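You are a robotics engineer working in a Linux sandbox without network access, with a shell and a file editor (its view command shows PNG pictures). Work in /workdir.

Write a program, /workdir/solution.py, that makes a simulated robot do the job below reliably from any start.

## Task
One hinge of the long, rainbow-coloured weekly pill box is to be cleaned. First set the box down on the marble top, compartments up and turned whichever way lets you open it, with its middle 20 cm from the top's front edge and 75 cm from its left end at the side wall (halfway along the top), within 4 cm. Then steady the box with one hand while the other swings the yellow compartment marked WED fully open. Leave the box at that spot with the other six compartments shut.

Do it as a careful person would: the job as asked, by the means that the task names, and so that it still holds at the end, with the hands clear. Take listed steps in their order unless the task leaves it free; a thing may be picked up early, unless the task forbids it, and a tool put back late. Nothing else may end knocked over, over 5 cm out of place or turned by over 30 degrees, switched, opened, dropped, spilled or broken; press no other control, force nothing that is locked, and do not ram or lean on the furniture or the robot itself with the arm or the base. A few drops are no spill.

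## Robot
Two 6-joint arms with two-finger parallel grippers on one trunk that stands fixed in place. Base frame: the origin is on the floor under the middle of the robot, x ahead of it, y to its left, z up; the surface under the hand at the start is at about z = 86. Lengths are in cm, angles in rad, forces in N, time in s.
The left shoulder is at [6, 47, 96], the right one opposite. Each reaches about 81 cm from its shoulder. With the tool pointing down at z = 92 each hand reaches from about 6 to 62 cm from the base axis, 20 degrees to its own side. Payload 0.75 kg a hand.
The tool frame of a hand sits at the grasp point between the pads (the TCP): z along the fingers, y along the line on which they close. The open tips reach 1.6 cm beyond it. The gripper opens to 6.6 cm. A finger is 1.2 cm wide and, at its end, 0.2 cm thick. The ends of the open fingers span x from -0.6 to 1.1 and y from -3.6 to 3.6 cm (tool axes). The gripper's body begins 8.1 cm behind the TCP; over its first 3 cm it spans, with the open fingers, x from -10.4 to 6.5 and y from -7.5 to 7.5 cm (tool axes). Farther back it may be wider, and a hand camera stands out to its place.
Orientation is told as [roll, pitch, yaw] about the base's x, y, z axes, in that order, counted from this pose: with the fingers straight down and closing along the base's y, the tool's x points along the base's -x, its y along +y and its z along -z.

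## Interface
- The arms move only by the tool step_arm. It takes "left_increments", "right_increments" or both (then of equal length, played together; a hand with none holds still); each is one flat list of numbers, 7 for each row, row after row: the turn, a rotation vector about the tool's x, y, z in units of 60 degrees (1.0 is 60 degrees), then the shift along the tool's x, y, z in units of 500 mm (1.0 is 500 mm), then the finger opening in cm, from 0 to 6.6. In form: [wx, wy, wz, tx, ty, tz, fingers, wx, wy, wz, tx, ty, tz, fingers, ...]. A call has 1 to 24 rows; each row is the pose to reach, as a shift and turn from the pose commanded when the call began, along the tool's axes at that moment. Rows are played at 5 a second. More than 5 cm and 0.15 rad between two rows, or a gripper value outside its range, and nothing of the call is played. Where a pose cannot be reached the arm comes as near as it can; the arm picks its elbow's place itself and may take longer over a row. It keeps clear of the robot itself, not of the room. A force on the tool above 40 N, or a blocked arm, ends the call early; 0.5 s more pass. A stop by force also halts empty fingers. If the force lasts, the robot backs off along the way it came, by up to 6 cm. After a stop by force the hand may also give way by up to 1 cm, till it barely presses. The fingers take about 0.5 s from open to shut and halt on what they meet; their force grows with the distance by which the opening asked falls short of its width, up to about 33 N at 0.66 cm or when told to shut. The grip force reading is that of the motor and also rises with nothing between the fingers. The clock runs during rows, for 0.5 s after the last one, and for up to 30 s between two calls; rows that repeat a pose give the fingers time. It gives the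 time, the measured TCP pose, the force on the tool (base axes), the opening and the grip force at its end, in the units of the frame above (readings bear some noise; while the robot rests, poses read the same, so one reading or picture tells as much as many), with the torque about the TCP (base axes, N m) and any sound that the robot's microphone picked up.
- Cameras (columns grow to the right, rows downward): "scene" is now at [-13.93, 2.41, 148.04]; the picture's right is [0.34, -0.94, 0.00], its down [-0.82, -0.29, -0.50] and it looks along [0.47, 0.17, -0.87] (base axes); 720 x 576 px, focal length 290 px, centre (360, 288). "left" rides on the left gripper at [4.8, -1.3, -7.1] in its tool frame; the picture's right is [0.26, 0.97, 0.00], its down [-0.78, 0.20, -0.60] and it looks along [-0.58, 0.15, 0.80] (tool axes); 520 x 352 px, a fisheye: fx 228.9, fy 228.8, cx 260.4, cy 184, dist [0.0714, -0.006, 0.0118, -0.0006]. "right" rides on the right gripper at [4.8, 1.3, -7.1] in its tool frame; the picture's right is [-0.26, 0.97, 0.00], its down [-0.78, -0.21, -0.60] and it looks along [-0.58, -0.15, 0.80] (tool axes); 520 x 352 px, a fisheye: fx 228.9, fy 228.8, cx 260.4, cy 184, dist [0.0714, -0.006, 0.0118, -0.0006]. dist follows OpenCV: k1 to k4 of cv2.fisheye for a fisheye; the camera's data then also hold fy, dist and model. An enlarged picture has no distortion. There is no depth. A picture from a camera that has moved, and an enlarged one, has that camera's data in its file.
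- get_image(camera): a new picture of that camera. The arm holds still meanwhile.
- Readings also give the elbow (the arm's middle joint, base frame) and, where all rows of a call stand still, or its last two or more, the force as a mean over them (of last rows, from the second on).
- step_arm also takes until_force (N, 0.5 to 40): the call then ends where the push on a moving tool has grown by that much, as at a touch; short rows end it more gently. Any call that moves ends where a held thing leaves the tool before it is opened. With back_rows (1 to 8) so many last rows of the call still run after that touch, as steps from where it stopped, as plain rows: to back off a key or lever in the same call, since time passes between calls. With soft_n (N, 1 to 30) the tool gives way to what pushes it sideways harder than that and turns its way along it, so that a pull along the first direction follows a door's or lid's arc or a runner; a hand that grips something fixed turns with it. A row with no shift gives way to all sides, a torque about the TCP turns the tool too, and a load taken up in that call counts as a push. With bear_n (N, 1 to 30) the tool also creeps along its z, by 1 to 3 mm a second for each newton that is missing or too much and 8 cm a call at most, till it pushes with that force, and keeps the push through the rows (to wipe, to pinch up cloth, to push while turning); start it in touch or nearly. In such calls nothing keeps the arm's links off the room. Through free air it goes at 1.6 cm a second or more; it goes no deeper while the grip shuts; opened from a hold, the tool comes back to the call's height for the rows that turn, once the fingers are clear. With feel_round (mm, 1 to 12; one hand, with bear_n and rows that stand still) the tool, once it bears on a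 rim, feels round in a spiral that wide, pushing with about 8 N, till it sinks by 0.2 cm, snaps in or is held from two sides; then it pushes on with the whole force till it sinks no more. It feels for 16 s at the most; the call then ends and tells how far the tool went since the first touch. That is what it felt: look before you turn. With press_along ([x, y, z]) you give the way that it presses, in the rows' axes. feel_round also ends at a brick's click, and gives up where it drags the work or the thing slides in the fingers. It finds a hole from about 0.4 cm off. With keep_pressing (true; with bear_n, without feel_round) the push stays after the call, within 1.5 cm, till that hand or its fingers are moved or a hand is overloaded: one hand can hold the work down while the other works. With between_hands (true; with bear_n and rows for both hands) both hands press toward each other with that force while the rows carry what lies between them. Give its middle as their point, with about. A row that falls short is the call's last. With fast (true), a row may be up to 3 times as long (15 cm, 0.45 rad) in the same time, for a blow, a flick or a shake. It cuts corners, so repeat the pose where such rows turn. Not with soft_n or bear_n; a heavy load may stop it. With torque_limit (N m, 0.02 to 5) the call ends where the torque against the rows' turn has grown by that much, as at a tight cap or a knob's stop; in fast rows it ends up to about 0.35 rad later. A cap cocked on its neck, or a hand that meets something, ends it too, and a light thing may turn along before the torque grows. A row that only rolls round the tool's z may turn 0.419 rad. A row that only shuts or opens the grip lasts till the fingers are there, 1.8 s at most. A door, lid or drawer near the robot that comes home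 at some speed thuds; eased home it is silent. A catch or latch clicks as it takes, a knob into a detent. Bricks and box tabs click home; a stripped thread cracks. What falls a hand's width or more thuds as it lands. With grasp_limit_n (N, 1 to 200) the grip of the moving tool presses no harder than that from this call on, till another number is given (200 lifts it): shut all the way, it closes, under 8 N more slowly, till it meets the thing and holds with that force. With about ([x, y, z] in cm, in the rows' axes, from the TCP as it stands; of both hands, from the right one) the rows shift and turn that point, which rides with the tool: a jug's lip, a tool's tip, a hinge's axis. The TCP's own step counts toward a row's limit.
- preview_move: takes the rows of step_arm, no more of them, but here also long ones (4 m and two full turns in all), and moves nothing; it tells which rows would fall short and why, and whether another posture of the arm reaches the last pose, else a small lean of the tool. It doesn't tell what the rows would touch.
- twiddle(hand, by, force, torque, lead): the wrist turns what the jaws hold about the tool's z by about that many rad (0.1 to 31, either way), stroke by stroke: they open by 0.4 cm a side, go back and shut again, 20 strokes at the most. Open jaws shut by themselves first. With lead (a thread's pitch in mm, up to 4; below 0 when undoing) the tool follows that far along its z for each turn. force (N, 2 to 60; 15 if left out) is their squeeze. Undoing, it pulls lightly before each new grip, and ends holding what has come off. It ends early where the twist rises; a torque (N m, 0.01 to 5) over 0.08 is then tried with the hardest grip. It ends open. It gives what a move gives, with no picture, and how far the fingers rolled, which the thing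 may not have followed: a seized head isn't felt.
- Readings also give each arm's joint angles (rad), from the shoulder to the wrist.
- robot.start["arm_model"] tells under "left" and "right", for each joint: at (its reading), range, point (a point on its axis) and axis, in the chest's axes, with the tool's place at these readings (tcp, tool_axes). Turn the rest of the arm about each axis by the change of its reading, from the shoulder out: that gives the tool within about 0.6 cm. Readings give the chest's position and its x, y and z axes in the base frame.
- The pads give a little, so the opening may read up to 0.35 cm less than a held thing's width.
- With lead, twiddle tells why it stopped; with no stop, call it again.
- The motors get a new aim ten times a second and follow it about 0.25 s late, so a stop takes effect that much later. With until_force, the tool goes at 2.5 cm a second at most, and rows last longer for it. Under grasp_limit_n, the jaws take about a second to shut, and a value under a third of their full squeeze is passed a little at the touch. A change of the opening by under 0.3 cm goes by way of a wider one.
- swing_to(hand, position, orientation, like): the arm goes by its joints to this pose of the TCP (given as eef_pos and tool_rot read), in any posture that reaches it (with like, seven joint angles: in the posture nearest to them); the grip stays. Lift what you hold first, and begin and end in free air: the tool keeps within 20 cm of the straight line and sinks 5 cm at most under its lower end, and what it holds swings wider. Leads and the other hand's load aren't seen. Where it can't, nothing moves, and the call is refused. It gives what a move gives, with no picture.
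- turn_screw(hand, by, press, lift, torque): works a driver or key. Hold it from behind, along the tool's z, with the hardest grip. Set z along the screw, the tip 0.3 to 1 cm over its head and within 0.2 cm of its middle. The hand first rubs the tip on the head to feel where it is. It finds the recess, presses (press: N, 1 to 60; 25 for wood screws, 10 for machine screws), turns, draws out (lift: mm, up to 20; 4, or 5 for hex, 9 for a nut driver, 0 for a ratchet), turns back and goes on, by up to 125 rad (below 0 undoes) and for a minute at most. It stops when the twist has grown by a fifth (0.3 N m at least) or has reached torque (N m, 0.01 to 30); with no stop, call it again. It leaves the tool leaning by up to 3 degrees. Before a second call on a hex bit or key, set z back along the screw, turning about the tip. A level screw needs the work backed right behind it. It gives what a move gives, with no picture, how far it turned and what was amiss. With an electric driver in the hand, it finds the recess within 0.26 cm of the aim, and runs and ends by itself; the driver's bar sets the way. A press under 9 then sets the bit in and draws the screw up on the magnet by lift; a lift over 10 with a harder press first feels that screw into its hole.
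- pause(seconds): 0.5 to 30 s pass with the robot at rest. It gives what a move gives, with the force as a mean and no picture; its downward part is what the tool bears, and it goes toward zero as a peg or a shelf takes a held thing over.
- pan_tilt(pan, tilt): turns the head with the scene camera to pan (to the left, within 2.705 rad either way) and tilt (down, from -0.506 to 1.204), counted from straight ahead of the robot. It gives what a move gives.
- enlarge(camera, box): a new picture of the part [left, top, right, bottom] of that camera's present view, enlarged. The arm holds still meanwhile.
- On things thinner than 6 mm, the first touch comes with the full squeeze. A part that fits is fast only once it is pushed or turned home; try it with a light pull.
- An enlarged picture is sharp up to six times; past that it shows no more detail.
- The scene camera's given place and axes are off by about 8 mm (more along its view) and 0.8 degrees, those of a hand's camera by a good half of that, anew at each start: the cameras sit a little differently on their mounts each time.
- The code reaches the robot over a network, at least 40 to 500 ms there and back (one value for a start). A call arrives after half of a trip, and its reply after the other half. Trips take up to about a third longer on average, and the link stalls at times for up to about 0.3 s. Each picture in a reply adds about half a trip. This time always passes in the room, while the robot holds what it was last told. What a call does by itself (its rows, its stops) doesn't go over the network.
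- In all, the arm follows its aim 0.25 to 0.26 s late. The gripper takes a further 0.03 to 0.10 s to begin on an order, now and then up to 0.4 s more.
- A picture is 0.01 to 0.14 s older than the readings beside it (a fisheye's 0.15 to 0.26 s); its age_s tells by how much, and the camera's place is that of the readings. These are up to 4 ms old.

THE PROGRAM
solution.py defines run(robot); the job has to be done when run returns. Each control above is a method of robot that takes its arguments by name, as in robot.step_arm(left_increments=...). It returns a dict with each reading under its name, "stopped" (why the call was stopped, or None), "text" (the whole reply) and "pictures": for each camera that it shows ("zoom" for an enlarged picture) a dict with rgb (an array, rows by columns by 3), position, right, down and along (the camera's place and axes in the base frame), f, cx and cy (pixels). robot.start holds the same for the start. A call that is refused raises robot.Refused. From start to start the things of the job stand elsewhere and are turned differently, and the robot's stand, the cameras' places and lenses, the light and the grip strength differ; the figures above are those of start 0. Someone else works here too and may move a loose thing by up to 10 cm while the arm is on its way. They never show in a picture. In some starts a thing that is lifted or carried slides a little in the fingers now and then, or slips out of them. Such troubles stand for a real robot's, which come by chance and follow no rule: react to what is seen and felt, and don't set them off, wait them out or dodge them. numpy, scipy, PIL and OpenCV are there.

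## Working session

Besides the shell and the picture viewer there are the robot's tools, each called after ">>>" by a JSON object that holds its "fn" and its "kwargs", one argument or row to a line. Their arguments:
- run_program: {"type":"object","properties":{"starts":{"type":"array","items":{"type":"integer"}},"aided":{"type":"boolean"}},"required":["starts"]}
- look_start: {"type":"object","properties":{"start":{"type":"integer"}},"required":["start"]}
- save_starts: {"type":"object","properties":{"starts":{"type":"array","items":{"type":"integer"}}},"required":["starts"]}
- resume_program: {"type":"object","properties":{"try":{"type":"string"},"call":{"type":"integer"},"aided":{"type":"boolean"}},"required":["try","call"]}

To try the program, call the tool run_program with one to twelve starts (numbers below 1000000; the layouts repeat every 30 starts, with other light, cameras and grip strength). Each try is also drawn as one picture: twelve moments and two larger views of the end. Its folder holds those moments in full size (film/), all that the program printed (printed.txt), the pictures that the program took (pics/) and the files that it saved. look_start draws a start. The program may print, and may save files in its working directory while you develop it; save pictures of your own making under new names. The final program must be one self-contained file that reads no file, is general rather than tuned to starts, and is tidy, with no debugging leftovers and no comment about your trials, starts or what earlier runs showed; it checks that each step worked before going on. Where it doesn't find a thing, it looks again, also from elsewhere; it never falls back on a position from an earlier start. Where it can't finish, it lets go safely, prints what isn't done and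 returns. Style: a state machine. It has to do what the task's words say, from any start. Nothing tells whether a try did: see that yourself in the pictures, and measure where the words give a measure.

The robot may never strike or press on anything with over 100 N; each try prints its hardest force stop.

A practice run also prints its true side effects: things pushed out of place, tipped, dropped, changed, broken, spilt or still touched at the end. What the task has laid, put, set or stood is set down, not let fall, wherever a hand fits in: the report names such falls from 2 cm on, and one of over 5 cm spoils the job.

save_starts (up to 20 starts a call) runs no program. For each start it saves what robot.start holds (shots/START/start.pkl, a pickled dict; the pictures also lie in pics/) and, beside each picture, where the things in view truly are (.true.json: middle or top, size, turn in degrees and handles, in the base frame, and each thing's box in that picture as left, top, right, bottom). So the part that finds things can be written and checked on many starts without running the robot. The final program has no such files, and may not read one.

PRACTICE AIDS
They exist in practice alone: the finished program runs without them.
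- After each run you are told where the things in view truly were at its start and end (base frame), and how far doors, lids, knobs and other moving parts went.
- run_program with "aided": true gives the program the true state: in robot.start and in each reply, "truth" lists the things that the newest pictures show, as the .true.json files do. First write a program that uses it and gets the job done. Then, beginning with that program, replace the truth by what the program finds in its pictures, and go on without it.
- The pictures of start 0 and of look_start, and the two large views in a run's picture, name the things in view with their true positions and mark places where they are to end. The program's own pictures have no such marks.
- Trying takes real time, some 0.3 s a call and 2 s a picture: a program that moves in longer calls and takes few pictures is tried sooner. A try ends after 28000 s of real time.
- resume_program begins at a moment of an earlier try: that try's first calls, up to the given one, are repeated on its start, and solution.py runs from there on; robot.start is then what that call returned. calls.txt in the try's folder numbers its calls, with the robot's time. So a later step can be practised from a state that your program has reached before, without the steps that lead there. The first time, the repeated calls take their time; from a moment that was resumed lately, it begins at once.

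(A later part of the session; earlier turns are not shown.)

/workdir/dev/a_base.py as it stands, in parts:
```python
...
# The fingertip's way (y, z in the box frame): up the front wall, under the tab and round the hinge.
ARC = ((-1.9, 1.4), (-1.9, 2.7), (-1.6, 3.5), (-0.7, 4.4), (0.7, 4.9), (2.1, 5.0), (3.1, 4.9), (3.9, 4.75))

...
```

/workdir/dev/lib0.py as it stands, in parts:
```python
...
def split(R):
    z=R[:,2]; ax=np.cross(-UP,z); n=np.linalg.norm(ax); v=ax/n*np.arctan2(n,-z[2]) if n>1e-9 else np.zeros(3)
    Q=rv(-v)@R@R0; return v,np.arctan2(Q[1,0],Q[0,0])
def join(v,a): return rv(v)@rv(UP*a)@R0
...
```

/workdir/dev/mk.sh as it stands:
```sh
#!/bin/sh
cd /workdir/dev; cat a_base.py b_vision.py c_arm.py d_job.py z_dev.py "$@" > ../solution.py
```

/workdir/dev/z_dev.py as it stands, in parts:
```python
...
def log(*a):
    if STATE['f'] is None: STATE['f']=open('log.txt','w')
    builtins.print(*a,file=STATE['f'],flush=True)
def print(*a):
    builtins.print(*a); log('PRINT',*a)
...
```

>>> {"fn": "run_program", "kwargs": {
  "starts": [0,15],
  "aided": true
}}

```text
start 0: the program ran to its end; ended at 182 s after 88 calls; force stops 0; side effects: none; picture: runs/012_start0/film.png
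truly, at the start (base frame, cm): pill box middle [42.4, 8.2, 87.1], turned 140.0 degrees; marble top top [63.5, -10.0, 86.0], turned -90.0 degrees; flip middle [44.5, 6.6, 88.4], turned to -0.0 degrees (shut 0.0, open 125.0); flip middle [36.4, 13.2, 88.4], turned to -0.0 degrees (shut 0.0, open 125.0); flip middle [38.4, 11.6, 88.4], turned to -0.0 degrees (shut 0.0, open 125.0); flip middle [40.5, 9.9, 88.4], turned to -0.0 degrees (shut 0.0, open 125.0); flip middle [42.5, 8.3, 88.4], turned to -0.0 degrees (shut 0.0, open 125.0); flip middle [46.5, 5.0, 88.4], turned to -0.0 degrees (shut 0.0, open 125.0); flip middle [48.5, 3.3, 88.4], turned to -0.0 degrees (shut 0.0, open 125.0); sponge middle [62.0, -32.0, 87.6]; squeegee middle [67.0, 10.0, 87.2], turned -90.0 degrees
truly, at the end (base frame, cm): pill box middle [47.6, -9.6, 87.1], turned -125.0 degrees; marble top top [63.5, -10.0, 86.0], turned -90.0 degrees; flip middle [51.9, -9.5, 90.1], turned to 125.0 degrees (shut 0.0, open 125.0); flip middle [43.1, -16.0, 88.4], turned to -0.0 degrees (shut 0.0, open 125.0); flip middle [44.6, -13.9, 88.4], turned to -0.0 degrees (shut 0.0, open 125.0); flip middle [46.0, -11.7, 88.4], turned to -0.0 degrees (shut 0.0, open 125.0); flip middle [47.5, -9.6, 88.4], turned to -0.0 degrees (shut 0.0, open 125.0); flip middle [50.5, -5.3, 88.4], turned to -0.0 degrees (shut 0.0, open 125.0); flip middle [52.0, -3.2, 88.4], turned to -0.0 degrees (shut 0.0, open 125.0); sponge middle [62.0, -32.0, 87.6]; plastic cup middle [64.0, -45.0, 91.0], turned -90.0 degrees
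truly, parts that move: flip turns from 0 (shut) to 125 (open) degrees: -0 at the start, -0 to -0 on the way, -0 at the end; flip turns from 0 (shut) to 125 (open) degrees: -0 at the start, -0 to -0 on the way, -0 at the end; flip turns from 0 (shut) to 125 (open) degrees: -0 at the start, -0 to -0 on the way, -0 at the end; flip turns from 0 (shut) to 125 (open) degrees: -0 at the start, -0 to -0 on the way, -0 at the end; flip turns from 0 (shut) to 125 (open) degrees: -0 at the start, -0 to -0 on the way, -0 at the end; flip turns from 0 (shut) to 125 (open) degrees: -0 at the start, -0 to -0 on the way, -0 at the end; flip turns from 0 (shut) to 125 (open) degrees: -0 at the start, -0 to -0 on the way, -0 at the end; top left drawer slides from 0 (shut) to 420 (open) mm: -0 at the start, -0 to -0 on the way, -0 at the end
The box lies on its spot with WED fully open and the other lids shut.

start 15: the program ran to its end; ended at 153 s after 75 calls; force stops 0; side effects: none; picture: runs/012_start15/film.png
truly, at the start (base frame, cm): pill box middle [37.9, 0.5, 87.1], turned 9.0 degrees; marble top top [58.5, -10.0, 86.0], turned -90.0 degrees; flip middle [35.3, 0.0, 88.4], turned to -0.0 degrees (shut 0.0, open 125.0); flip middle [37.9, 0.4, 88.4], turned to -0.0 degrees (shut 0.0, open 125.0); flip middle [32.8, -0.4, 88.4], turned to -0.0 degrees (shut 0.0, open 125.0); flip middle [40.5, 0.8, 88.4], turned to -0.0 degrees (shut 0.0, open 125.0); flip middle [30.2, -0.8, 88.4], turned to -0.0 degrees (shut 0.0, open 125.0); flip middle [43.1, 1.2, 88.4], turned to -0.0 degrees (shut 0.0, open 125.0); flip middle [45.6, 1.6, 88.4], turned to -0.0 degrees (shut 0.0, open 125.0); sponge middle [57.0, -32.0, 87.6]; squeegee middle [62.0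, 10.0, 87.2], turned -90.0 degrees; plastic cup middle [59.0, -45.0, 91.0], turned -90.0 degrees
truly, at the end (base frame, cm): pill box middle [43.8, -10.0, 87.1], turned -163.0 degrees; marble top top [58.5, -10.0, 86.0], turned -90.0 degrees; flip middle [47.3, -12.5, 90.1], turned to 125.0 degrees (shut 0.0, open 125.0); flip middle [36.4, -12.3, 88.4], turned to -0.0 degrees (shut 0.0, open 125.0); flip middle [38.9, -11.5, 88.4], turned to -0.0 degrees (shut 0.0, open 125.0); flip middle [41.3, -10.7, 88.4], turned to -0.0 degrees (shut 0.0, open 125.0); flip middle [43.8, -9.9, 88.4], turned to -0.0 degrees (shut 0.0, open 125.0); flip middle [48.8, -8.4, 88.4], turned to -0.0 degrees (shut 0.0, open 125.0); sponge middle [57.0, -32.0, 87.6]; flip middle [51.3, -7.6, 88.4], turned to -0.0 degrees (shut 0.0, open 125.0); plastic cup middle [59.0, -45.0, 91.0], turned -90.0 degrees
truly, parts that move: flip turns from 0 (shut) to 125 (open) degrees: -0 at the start, -0 to -0 on the way, -0 at the end; flip turns from 0 (shut) to 125 (open) degrees: -0 at the start, -0 to -0 on the way, -0 at the end; flip turns from 0 (shut) to 125 (open) degrees: -0 at the start, -0 to -0 on the way, -0 at the end; flip turns from 0 (shut) to 125 (open) degrees: -0 at the start, -0 to -0 on the way, -0 at the end; flip turns from 0 (shut) to 125 (open) degrees: -0 at the start, -0 to -0 on the way, -0 at the end; flip turns from 0 (shut) to 125 (open) degrees: -0 at the start, -0 to -0 on the way, -0 at the end; flip turns from 0 (shut) to 125 (open) degrees: -0 at the start, -0 to -0 on the way, -0 at the end; top left drawer slides from 0 (shut) to 420 (open) mm: -0 at the start, -0 to -0 on the way, -0 at the end
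The box lies on its spot with WED fully open and the other lids shut.
```

View /workdir/runs/012_start0/film.png

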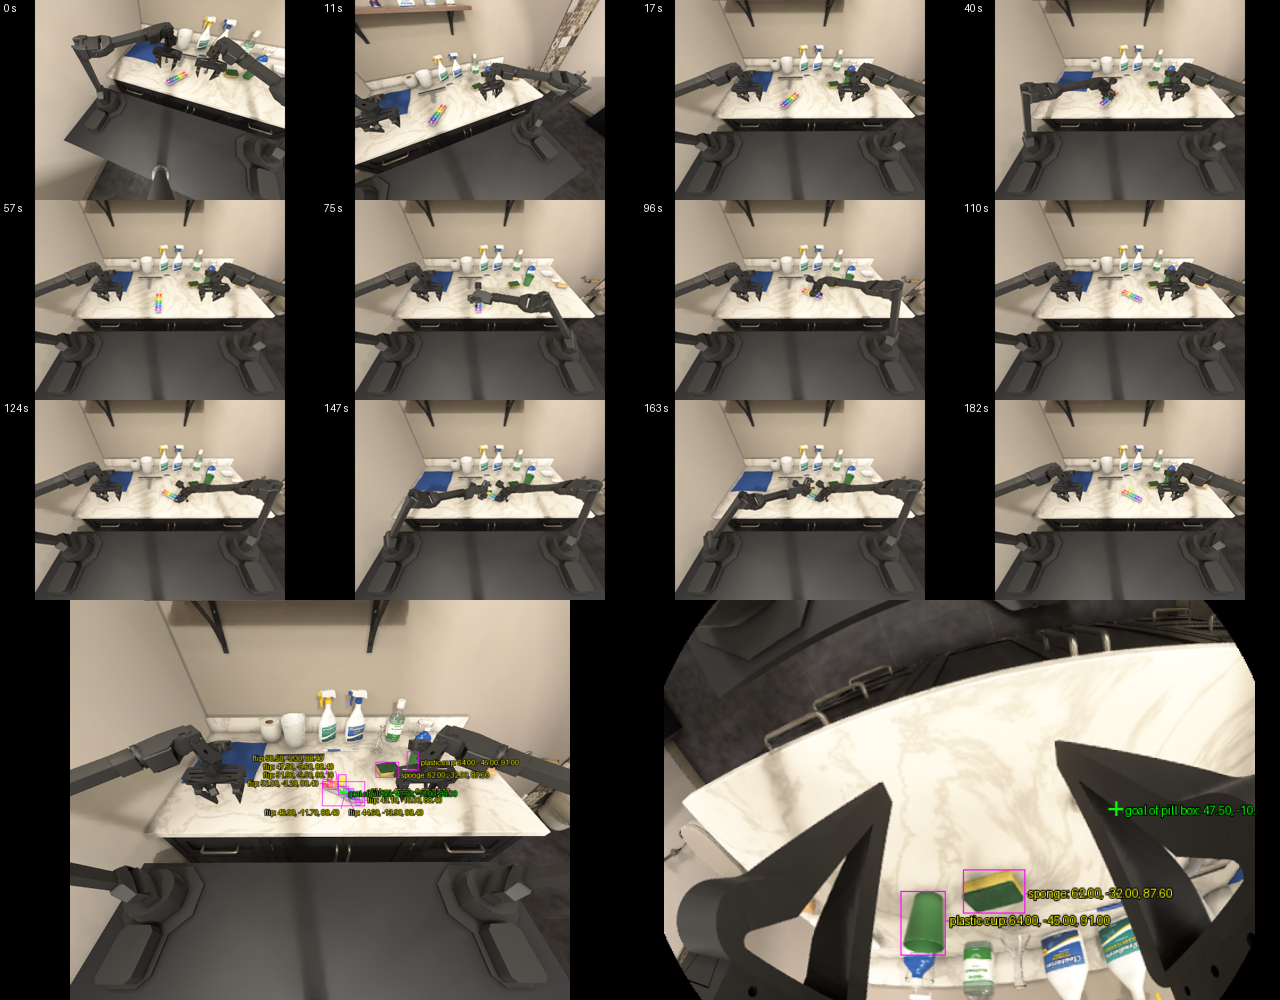

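```bash
cd /workdir; grep -v -E "edge|angle lid=[013-6]" runs/012_start0/log.txt | sed -E 's/ leads=.*//; s/  +/ /g' | cut -c1-170
```

```text
STATE RETREAT
 [1] fingers shift=[-0.03 0.15 0.6 ] share=0.9
 [2] play left t=3.4 p [ 27.15 27.15 106.12] F 16 w 6.61 0.1 slack 11.0 b 1.55 dj -0.00 
 [2] follow err=[0.15 0.15 0.12]
 [3] fingers shift=[-0.21 0.45 -0.27] share=1.0
 [4] play right t=7.2 p [ 26.61 -27.21 105.89] F 14 w 6.61 0.2 slack 11.1 b 1.54 dj -0.00 
 [4] follow err=[-0.39 -0.21 -0.11]
STATE SURVEY
 [10] top x=[-0.05 0.42 0.12 0.01 -0. 0. 0.42 0.87 0. ] residuals=[ 0.05 -0.07 -0.1 0.13 -0.07 0.03 0.18 -0.24 0.02 0.04 -0.02 0.04 -0.04 0.03]
 [10] spot p=[47.47 -9.47 86. ] yaw=-124.0 ease=[4.24 1.12]
STATE INSPECT
 [13] fit [42.5 8.5 86.06] [ 0.2 0.2 140.5] share 0.98 013456 ([42.4, 8.2, 87.1], 140.0, 0) 
 [13] angle lid=2 area=8.05 angle=0.5
 [13] inspect miss=18.65 angles=[ 0.5 -1. 0.5 -1. -1. -1. -1. ] slack=-10.51 tilt=70.0
STATE PICK
 [13] plan arm=left cost=0.83 grasp=[ 0. -0.15 2.36] z=[-0.26 0. -0.97] to=[40.47 1.53 86. ] yaw=180.0
 [14] play left t=24.0 p [41.47 9.73 94.28] F 19 w 6.61 0.1 slack 11.0 b 1.06 dj -0.00 
 [14] follow err=[ 0.11 0.09 -0.08]
 [15] fit [42.4 8.71 85.82] [ 0.3 -1.2 141.7] share 0.95 0123456 ([42.4, 8.2, 87.1], 140.0, 0) 
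 [16] play left t=27.4 p [41.66 9.08 91.72] F 16 w 6.61 0.1 slack 11.0 b 1.02 dj -0.00 
 [16] follow err=[-0.25 -0.24 0.22]
 [17] fit [42.45 8.69 85.87] [ 0.4 -1.2 141.9] share 0.96 0123456 ([42.4, 8.2, 87.1], 140.0, 0) 
 [18] play left t=32.6 p [42.27 8.75 88.3 ] F 7 w 6.61 0.2 slack 11.1 b 0.95 dj -0.00 
 [18] follow err=[-0.32 -0.04 0.07]
 [19] play left t=35.5 p [42.33 8.8 88.28] F 14 w 4.35 12.6 slack 11.1 b 0.95 dj -0.00 
 [20] fit [42.42 8.56 85.87] [ 0.5 -1.4 141.7] share 0.89 0123456 ([42.3, 8.1, 87.1], 140.0, 0) 
 [20] held p=[-0.28 0.03 0.1 ] turn=[ 0.29 -0.21 0.09] clear=0.0
 [21] play left t=39.8 p [42.36 8.99 90.5 ] F 10 w 4.34 12.3 slack 10.5 b 1.03 dj -0.00 
 [21] follow err=[ 0.04 0.17 -0.26]
 [22] fit [42.47 8.75 88.1 ] [ 0.3 -1.4 141.6] share 0.88 0123456 ([42.4, 8.3, 89.3], 140.0, 0) 
 [22] held p=[-0.27 0.03 0.1 ] turn=[ 0.23 -0.7 0.22] clear=2.23
STATE CARRY
 [23] play left t=44.1 p [40.1 2.06 90.21] F 28 w 4.34 12.7 slack 4.8 b 1.30 dj -0.00 
 [23] follow err=[-0.08 0.21 -0.56]
 [24] fit [40.33 1.92 87.76] [ -0.6 -1.6 -180. ] share 0.88 0123456 ([40.1, 1.4, 89.0], 179.0, 1) 
 [24] held p=[-0.27 0.03 0.09] turn=[ 0.05 -0.69 0.31] clear=1.89
STATE SET_DOWN
 [25] play left t=47.7 p [40.15 1.78 88.29] F 18 w 4.33 15.5 slack 5.3 b 1.24 dj 0.00 
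 [25] follow err=[ 0.05 -0.23 0.33]
STATE RETREAT
 [26] play left t=50.0 p [40.16 1.75 88.27] F 11 w 6.61 0.1 slack 5.3 b 1.24 dj 0.00 
 [27] play left t=52.4 p [38.96 1.64 94.12] F 10 w 6.61 0.1 slack 4.3 b 1.38 dj -0.00 
 [27] follow err=[ 0.16 -0.12 0.01]
 [28] play left t=56.8 p [ 26.9 26.95 106.37] F 15 w 6.61 0.0 slack 11.0 b 1.55 dj -0.00 
 [28] follow err=[-0.1 -0.05 0.37]
STATE INSPECT
 [31] fit [40.01 1.37 86.37] [ 0. -0.1 178.7] share 0.94 013456 ([40.2, 1.1, 87.1], 179.0, 0) 
 [31] angle lid=2 area=8.11 angle=0.5
 [31] inspect miss=13.16 angles=[ 0.5 0.5 0.5 -1. 0.5 0.5 0.5] slack=8.31 tilt=70.0
STATE PICK
 [31] plan arm=right cost=2.19 grasp=[ 0. -0.15 2.4 ] z=[-0.47 0. -0.88] to=[47.47 -9.47 86. ] yaw=-124.0
 [32] play right t=67.4 p [36.88 1.29 94.62] F 24 w 6.61 0.1 slack 5.0 b 1.29 dj 0.00 
 [32] follow err=[ 0.05 -0.3 0.22]
 [33] fit [40.09 0.26 85.25] [ 0.4 -2.2 178.7] share 0.94 0123456 ([40.2, 1.1, 87.1], 179.0, 0) 
 [34] play right t=70.9 p [38.85 0.64 90.94] F 20 w 6.61 0.0 slack 5.5 b 1.20 dj -0.00 
 [34] follow err=[ 0.28 0.16 -0.07]
 [35] fit [40.22 0.18 85.3 ] [ 0.4 -2.3 178.4] share 0.90 0123456 ([40.2, 1.1, 87.1], 179.0, 0) 
 [36] play right t=74.4 p [40.58 0.54 88.13] F 10 w 6.61 0.0 slack 5.4 b 1.15 dj -0.00 
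 [36] follow err=[0.26 0.19 0.44]
 [37] play right t=75.7 p [40.32 0.59 87.89] F 4 w 6.61 0.1 slack 5.5 b 1.14 dj -0.00 
 [37] follow err=[0. 0.24 0.2 ]
 [38] play right t=78.2 p [40.26 0.57 87.77] F 14 w 4.39 13.3 slack 5.5 b 1.14 dj -0.00 
 [39] fit [40.42 0.42 85.41] [ 0.1 -2.3 178.5] share 0.82 012345 ([40.2, 1.3, 87.1], 179.0, 0) 
 [39] held p=[-0.32 0.01 0.03] turn=[ 0.11 -0.13 -0.26] clear=0.12
 [40] play right t=84.2 p [40.08 0.46 88.95] F 10 w 4.38 12.6 slack 4.9 b 1.21 dj 0.00 
 [40] follow err=[-0.13 -0.11 -1.25]
 [41] fit [40.2 0.27 86.59] [ 1.3 -3.1 178.1] share 0.83 012345 ([40.1, 1.2, 88.3], 178.0, 1) 
 [41] held p=[-0.32 0.01 0.03] turn=[ 0.11 -0.11 -0.2 ] clear=1.29
STATE CARRY
 [42] play right t=95.5 p [ 47.56 -10.56 90.2 ] F 8 w 4.38 12.5 slack 11.9 b 0.76 dj -0.00 
 [42] follow err=[0.15 0.13 0.12]
 [43] fit [ 47.84 -10.6 87.85] [ 0.6 -2.8 -123.7] share 0.85 012345 ([47.5, -10.0, 89.1], -124.0, 5) 
 [43] held p=[-0.32 0.01 0.02] turn=[-0.12 -0.24 -0.19] clear=2.55
STATE SET_DOWN
 [44] play right t=99.5 p [ 47.69 -10.55 88.12] F 10 w 4.28 13.5 slack 12.2 b 0.69 dj -0.00 
 [44] follow err=[0.08 0.11 0.85]
STATE RETREAT
 [45] play right t=101.9 p [ 47.69 -10.52 88.14] F 2 w 6.56 0.0 slack 12.2 b 0.69 dj -0.00 
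 [46] play right t=104.2 p [ 46.28 -12.6 93.78] F 18 w 6.56 0.0 slack 13.6 b 0.78 dj -0.00 
 [46] follow err=[0.11 0.06 0.24]
 [47] play right t=108.3 p [ 27.01 -27.15 106.21] F 14 w 6.56 0.0 slack 11.1 b 1.54 dj -0.00 
 [47] follow err=[ 0.01 -0.15 0.21]
STATE INSPECT
 [50] fit [47.66 -9.53 86.08] [ -0.2 0.3 -123.8] share 0.99 013456 ([47.6, -9.8, 87.1], -124.0, 0) 
 [50] angle lid=2 area=7.65 angle=0.5
 [50] inspect miss=0.2 angles=[0.5 0.5 0.5 0.5 0.5 0.5 0.5] slack=4.08 tilt=64.0
STATE STEADY
 [51] play right t=117.2 p [ 42.09 -17.48 95.1 ] F 7 w 6.56 0.2 slack 8.0 b 0.48 dj 0.00 
 [51] follow err=[0.05 0.18 0.74]
 [52] fit [ 47.96 -10.17 86.02] [ -2.1 0.6 -124.5] share 0.93 0123456 ([47.6, -9.8, 87.1], -124.0, 0) 
 [53] play right t=120.3 p [ 43.23 -16.72 91.27] F 13 w 6.56 0.2 slack 7.1 b 0.44 dj 0.00 
 [53] follow err=[-0.33 -0.06 -0.32]
 [54] fit [ 48.17 -10.24 86.14] [ -1.9 1. -124.7] share 0.91 0123456 ([47.6, -9.8, 87.1], -124.0, 0) 
 [55] play right t=123.8 p [ 45.01 -14.38 88.24] F 12 w 6.56 0.0 slack 6.0 b 0.38 dj -0.00 
 [55] follow err=[-0.12 0.13 -0.17]
 [56] play right t=125.9 p [ 45.09 -14.14 88.39] F 5 w 4.36 22.5 slack 5.9 b 0.37 dj 0.00 
STATE HOOK
 [57] play left t=130.8 p [44.86 -4.13 96.29] F 20 w 6.61 0.0 slack 8.7 b 0.51 dj -0.00 
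 [57] follow err=[-0.05 0.02 -0.33]
 [58] fit [48.03 -8.87 85.72] [ -1.8 -0.1 -123.2] share 0.97 0123456 ([47.4, -9.6, 87.1], -125.0, 1) 
 [59] play left t=135.1 p [46.98 -4.59 92.47] F 23 w 6.61 0.0 slack 8.2 b 0.49 dj 0.00 
 [59] follow err=[ 0.31 -0.14 0.02]
 [60] fit [48.11 -8.93 85.78] [ -1.8 -0.3 -123.1] share 0.95 01345 ([47.4, -9.6, 87.1], -125.0, 1) 
 [60] angle lid=2 area=8.24 angle=0.5
 [60] guide want=[-4.5 3. ] tip=[-2.65 -4.2 3. ]
 [61] play left t=138.1 p [47.75 -4.84 90.65] F 21 w 6.61 0.0 slack 7.8 b 0.47 dj 0.00 
 [61] follow err=[ 0.03 0.29 -0.21]
 [62] fit [48.14 -8.95 85.76] [ -1.8 -0.1 -123. ] share 0.98 0134 ([47.4, -9.6, 87.1], -125.0, 1) 
 [62] angle lid=2 area=7.86 angle=0.5
 [62] guide want=[-3.3 1.4] tip=[-2.87 -3.42 1.2 ]
STATE SWING
 [63] play left t=140.8 p [48.77 -5.68 90.7 ] F 27 w 6.61 0.0 slack 6.5 b 0.50 dj 0.00 
 [63] follow err=[-0.12 0.24 -0.11]
 [64] fit [48.14 -9.01 85.79] [ -1.9 -0.2 -123.2] share 0.98 01345 ([47.5, -9.6, 87.1], -125.0, 1) 
 [64] angle lid=2 area=8.27 angle=0.5
 [64] guide want=[-1.9 1.4] tip=[-2.81 -2.14 1.26]
 [65] play left t=143.8 p [48.82 -5.69 91.06] F 11 w 6.61 0.1 slack 6.3 b 0.53 dj 0.00 
 [65] follow err=[-0.13 0.31 -1.07]
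 [66] fit [48.13 -9.05 85.79] [ -2.1 -0.3 -123.3] share 0.97 01345 ([47.5, -9.6, 87.1], -125.0, 1) 
 [66] angle lid=2 area=8.55 angle=-1.0
 [66] guide want=[-1.9 2.7] tip=[-2.86 -2.16 1.65]
 [67] play left t=146.7 p [48.99 -6.09 92.19] F 11 w 6.61 0.1 slack 5.8 b 0.55 dj -0.00 
 [67] follow err=[ 0.02 -0.05 0.06]
 [68] fit [48.18 -9.13 85.78] [ -2. -0.3 -123.5] share 0.95 01345 ([47.6, -9.7, 87.1], -125.0, 1) [13.9]
 [68] angle lid=2 area=7.88 angle=12.5
 [68] guide want=[-1.9 2.7] tip=[-2.63 -1.89 2.81]
 [69] play left t=149.4 p [49.15 -6.29 92.71] F 8 w 6.61 0.0 slack 5.8 b 0.53 dj 0.00 
 [69] follow err=[-0.11 -0.01 -0.21]
 [70] fit [48.14 -9.14 85.78] [ -1.8 -0.2 -123.4] share 0.96 0134 ([47.6, -9.7, 87.1], -125.0, 0) [21.3]
 [70] angle lid=2 area=7.18 angle=20.0
 [70] guide want=[-1.6 3.5] tip=[-2.55 -1.63 3.35]
 [71] play left t=152.1 p [49.96 -6.85 93.91] F 26 w 6.61 0.1 slack 5.2 b 0.53 dj -0.00 
 [71] follow err=[ 0.08 -0.13 0.1 ]
 [72] fit [48.19 -9.2 85.79] [ -1.5 -0.2 -123.3] share 0.96 01345 ([47.6, -9.7, 87.1], -125.0, 0) [44.6]
 [72] angle lid=2 area=0.26 angle=42.5
 [72] guide want=[-0.7 4.4] tip=[-2.5 -0.49 4.52]
 [73] play left t=154.7 p [50.79 -7.48 94.26] F 25 w 6.61 0.1 slack 4.7 b 0.51 dj -0.00 
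 [73] follow err=[-0.12 -0.05 -0.06]
 [74] fit [48.11 -9.18 85.81] [ -1.7 -0.3 -123.3] share 0.97 013456 ([47.6, -9.7, 87.1], -125.0, 0) [64.7]
 [74] angle lid=2 area=1.22 angle=65.0
 [74] guide want=[0.7 4.9] tip=[-2.5 0.69 4.86]
 [75] play left t=157.4 p [51.83 -7.95 94.29] F 26 w 6.61 0.0 slack 4.4 b 0.48 dj 0.00 
 [75] follow err=[-0.07 0.14 -0.11]
 [76] fit [48.17 -9.21 85.78] [ -1. -0.3 -123.1] share 0.96 03456 ([47.6, -9.6, 87.1], -125.0, 0) [90.8]
 [76] angle lid=2 area=4.5 angle=89.0
 [76] guide want=[2.1 5. ] tip=[-2.68 2.01 4.86]
 [77] play left t=160.1 p [52.62 -8.51 94.27] F 24 w 6.61 0.0 slack 4.2 b 0.44 dj -0.00 
 [77] follow err=[ 0.04 0.01 -0.03]
 [78] fit [48.21 -9.23 85.86] [ -1.3 -0.2 -123. ] share 0.97 03456 ([47.6, -9.6, 87.1], -125.0, 0) [114.2]
 [78] angle lid=2 area=5.18 angle=113.0
 [78] guide want=[3.1 4.9] tip=[-2.62 3.12 4.81]
 [79] play left t=162.8 p [53.23 -8.94 94.12] F 31 w 6.61 0.1 slack 3.6 b 0.45 dj 0.00 
 [79] follow err=[-0. 0.01 -0.08]
 [80] fit [48.35 -9.4 85.92] [ -2.3 -0.5 -123.8] share 0.98 013456 ([47.8, -9.8, 87.1], -126.0, 1) [125.0]
 [80] angle lid=2 area=5.11 angle=122.0
 [80] guide want=[3.9 4.75] tip=[-2.67 3.59 4.69]
STATE RETREAT
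 [81] play left t=166.2 p [48.75 -6.26 97.26] F 24 w 6.61 0.0 slack 2.8 b 0.41 dj 0.00 
 [81] follow err=[-0.04 -0.16 0.36]
 [82] play left t=171.8 p [ 27.14 27.16 106.06] F 14 w 6.61 0.0 slack 11.2 b 1.54 dj -0.00 
 [82] follow err=[0.14 0.16 0.06]
 [83] play right t=173.2 p [ 45.32 -14.24 88.26] F 3 w 6.59 0.0 slack 5.7 b 0.37 dj 0.00 
 [84] play right t=175.7 p [ 43.21 -17.36 92.32] F 13 w 6.59 0.2 slack 7.8 b 0.47 dj -0.00 
 [84] follow err=[-0.08 0.08 -0.59]
 [85] play right t=180.3 p [ 27.07 -27.45 105.7 ] F 8 w 6.59 0.0 slack 11.2 b 1.54 dj -0.00 
 [85] follow err=[ 0.07 -0.45 -0.3 ]
STATE INSPECT
 [88] fit [47.72 -9.34 86.08] [ -0.2 0.3 -124.7] share 0.99 013456 ([47.6, -9.6, 87.1], -125.0, 0) [125.0]
 [88] angle lid=2 area=9.58 angle=125.0
 [88] inspect miss=0.28 angles=[ 0.5 0.5 125. 0.5 0.5 0.5 0.5] slack=4.24 tilt=64.0
PRINT The box lies on its spot with WED fully open and the other lids shut.
```

```bash
cd /workdir/dev && sed -i 's/(3.1, 4.9), (3.9, 4.75))/(3.1, 4.9), (3.8, 4.8))/' a_base.py && ./mk.sh && cat > summ.py <<'EOF'
import sys,re,glob,numpy as np
for d in sorted(glob.glob(f'/workdir/runs/{sys.argv[1]}_start*'),key=lambda s:int(s.split('start')[-1])):
    t=open(d+'/log.txt').read(); L=t.split('\n')
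    sh=[float(x) for x in re.findall(r'share (\d\.\d+)',t)]; F=[int(x) for x in re.findall(r' F (\d+)',t)]
    st=' '.join(x[:2] if x not in('SWING','SHUT') else x[:3] for x in re.findall(r'STATE (\w+)',t) if x not in('RETREAT','INSPECT','SURVEY'))
    fs=re.findall(r'fingers shift=\[(.*?)\] share=(\S+)',t); sl=[float(x) for x in re.findall(r'slack (\S+)',t)]
    sp=re.search(r'spot p=\[(.*?)\] yaw=(\S+)',t); ins=re.findall(r'inspect miss=(\S+) angles=\[(.*?)\]',t)
    g=[(np.array(a.split(),float),np.array(b.split(),float)) for a,b in re.findall(r'want=\[(.*?)\] tip=\[(.*?)\]',t)]
    cl=[float(x) for x in re.findall(r'clear=(\S+)',t)]
    print(d.split('_')[-1],st,'| minshare',sorted(sh)[:2],'Fmax',max(F),'minslack',min(sl),'fing',[b for a,b in fs],'spot',sp and sp.group(1).split()[:2],sp and sp.group(2),'last',ins and (ins[-1][0],ins[-1][1].split()[2]),
      'tipx %.2f'%max([abs(b[0]+2.6) for a,b in g if a[0]>-2]+[0]),'rise y',[b[1] for a,b in g if a[1]==2.7].__repr__().replace('np.float64',''),'clear',max(cl+[0]),'dj',max(abs(float(x)) for x in re.findall(r'dj (\S+)',t)))
    for l in L:
        if l.startswith('PRINT') and 'lies on its spot' not in l: print('     ',l[:200])
EOF
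python3 summ.py 012
```

```text
start0 PI CA SE PI CA SE ST HO SWI | minshare [0.82, 0.83] Fmax 31 minslack 2.8 fing ['0.9', '1.0'] spot ['47.47', '-9.47'] -124.0 last ('0.28', '125.') tipx 0.26 rise y [(-2.16), (-1.89)] clear 2.55 dj 0.0
start15 PI CA SE ST HO SWI | minshare [0.8, 0.87] Fmax 28 minslack 2.4 fing ['0.88', '0.93'] spot ['41.99', '-10.66'] -163.0 last ('1.78', '126.5') tipx 0.29 rise y [(-2.15), (-2.14), (-1.92)] clear 2.69 dj 0.0
```

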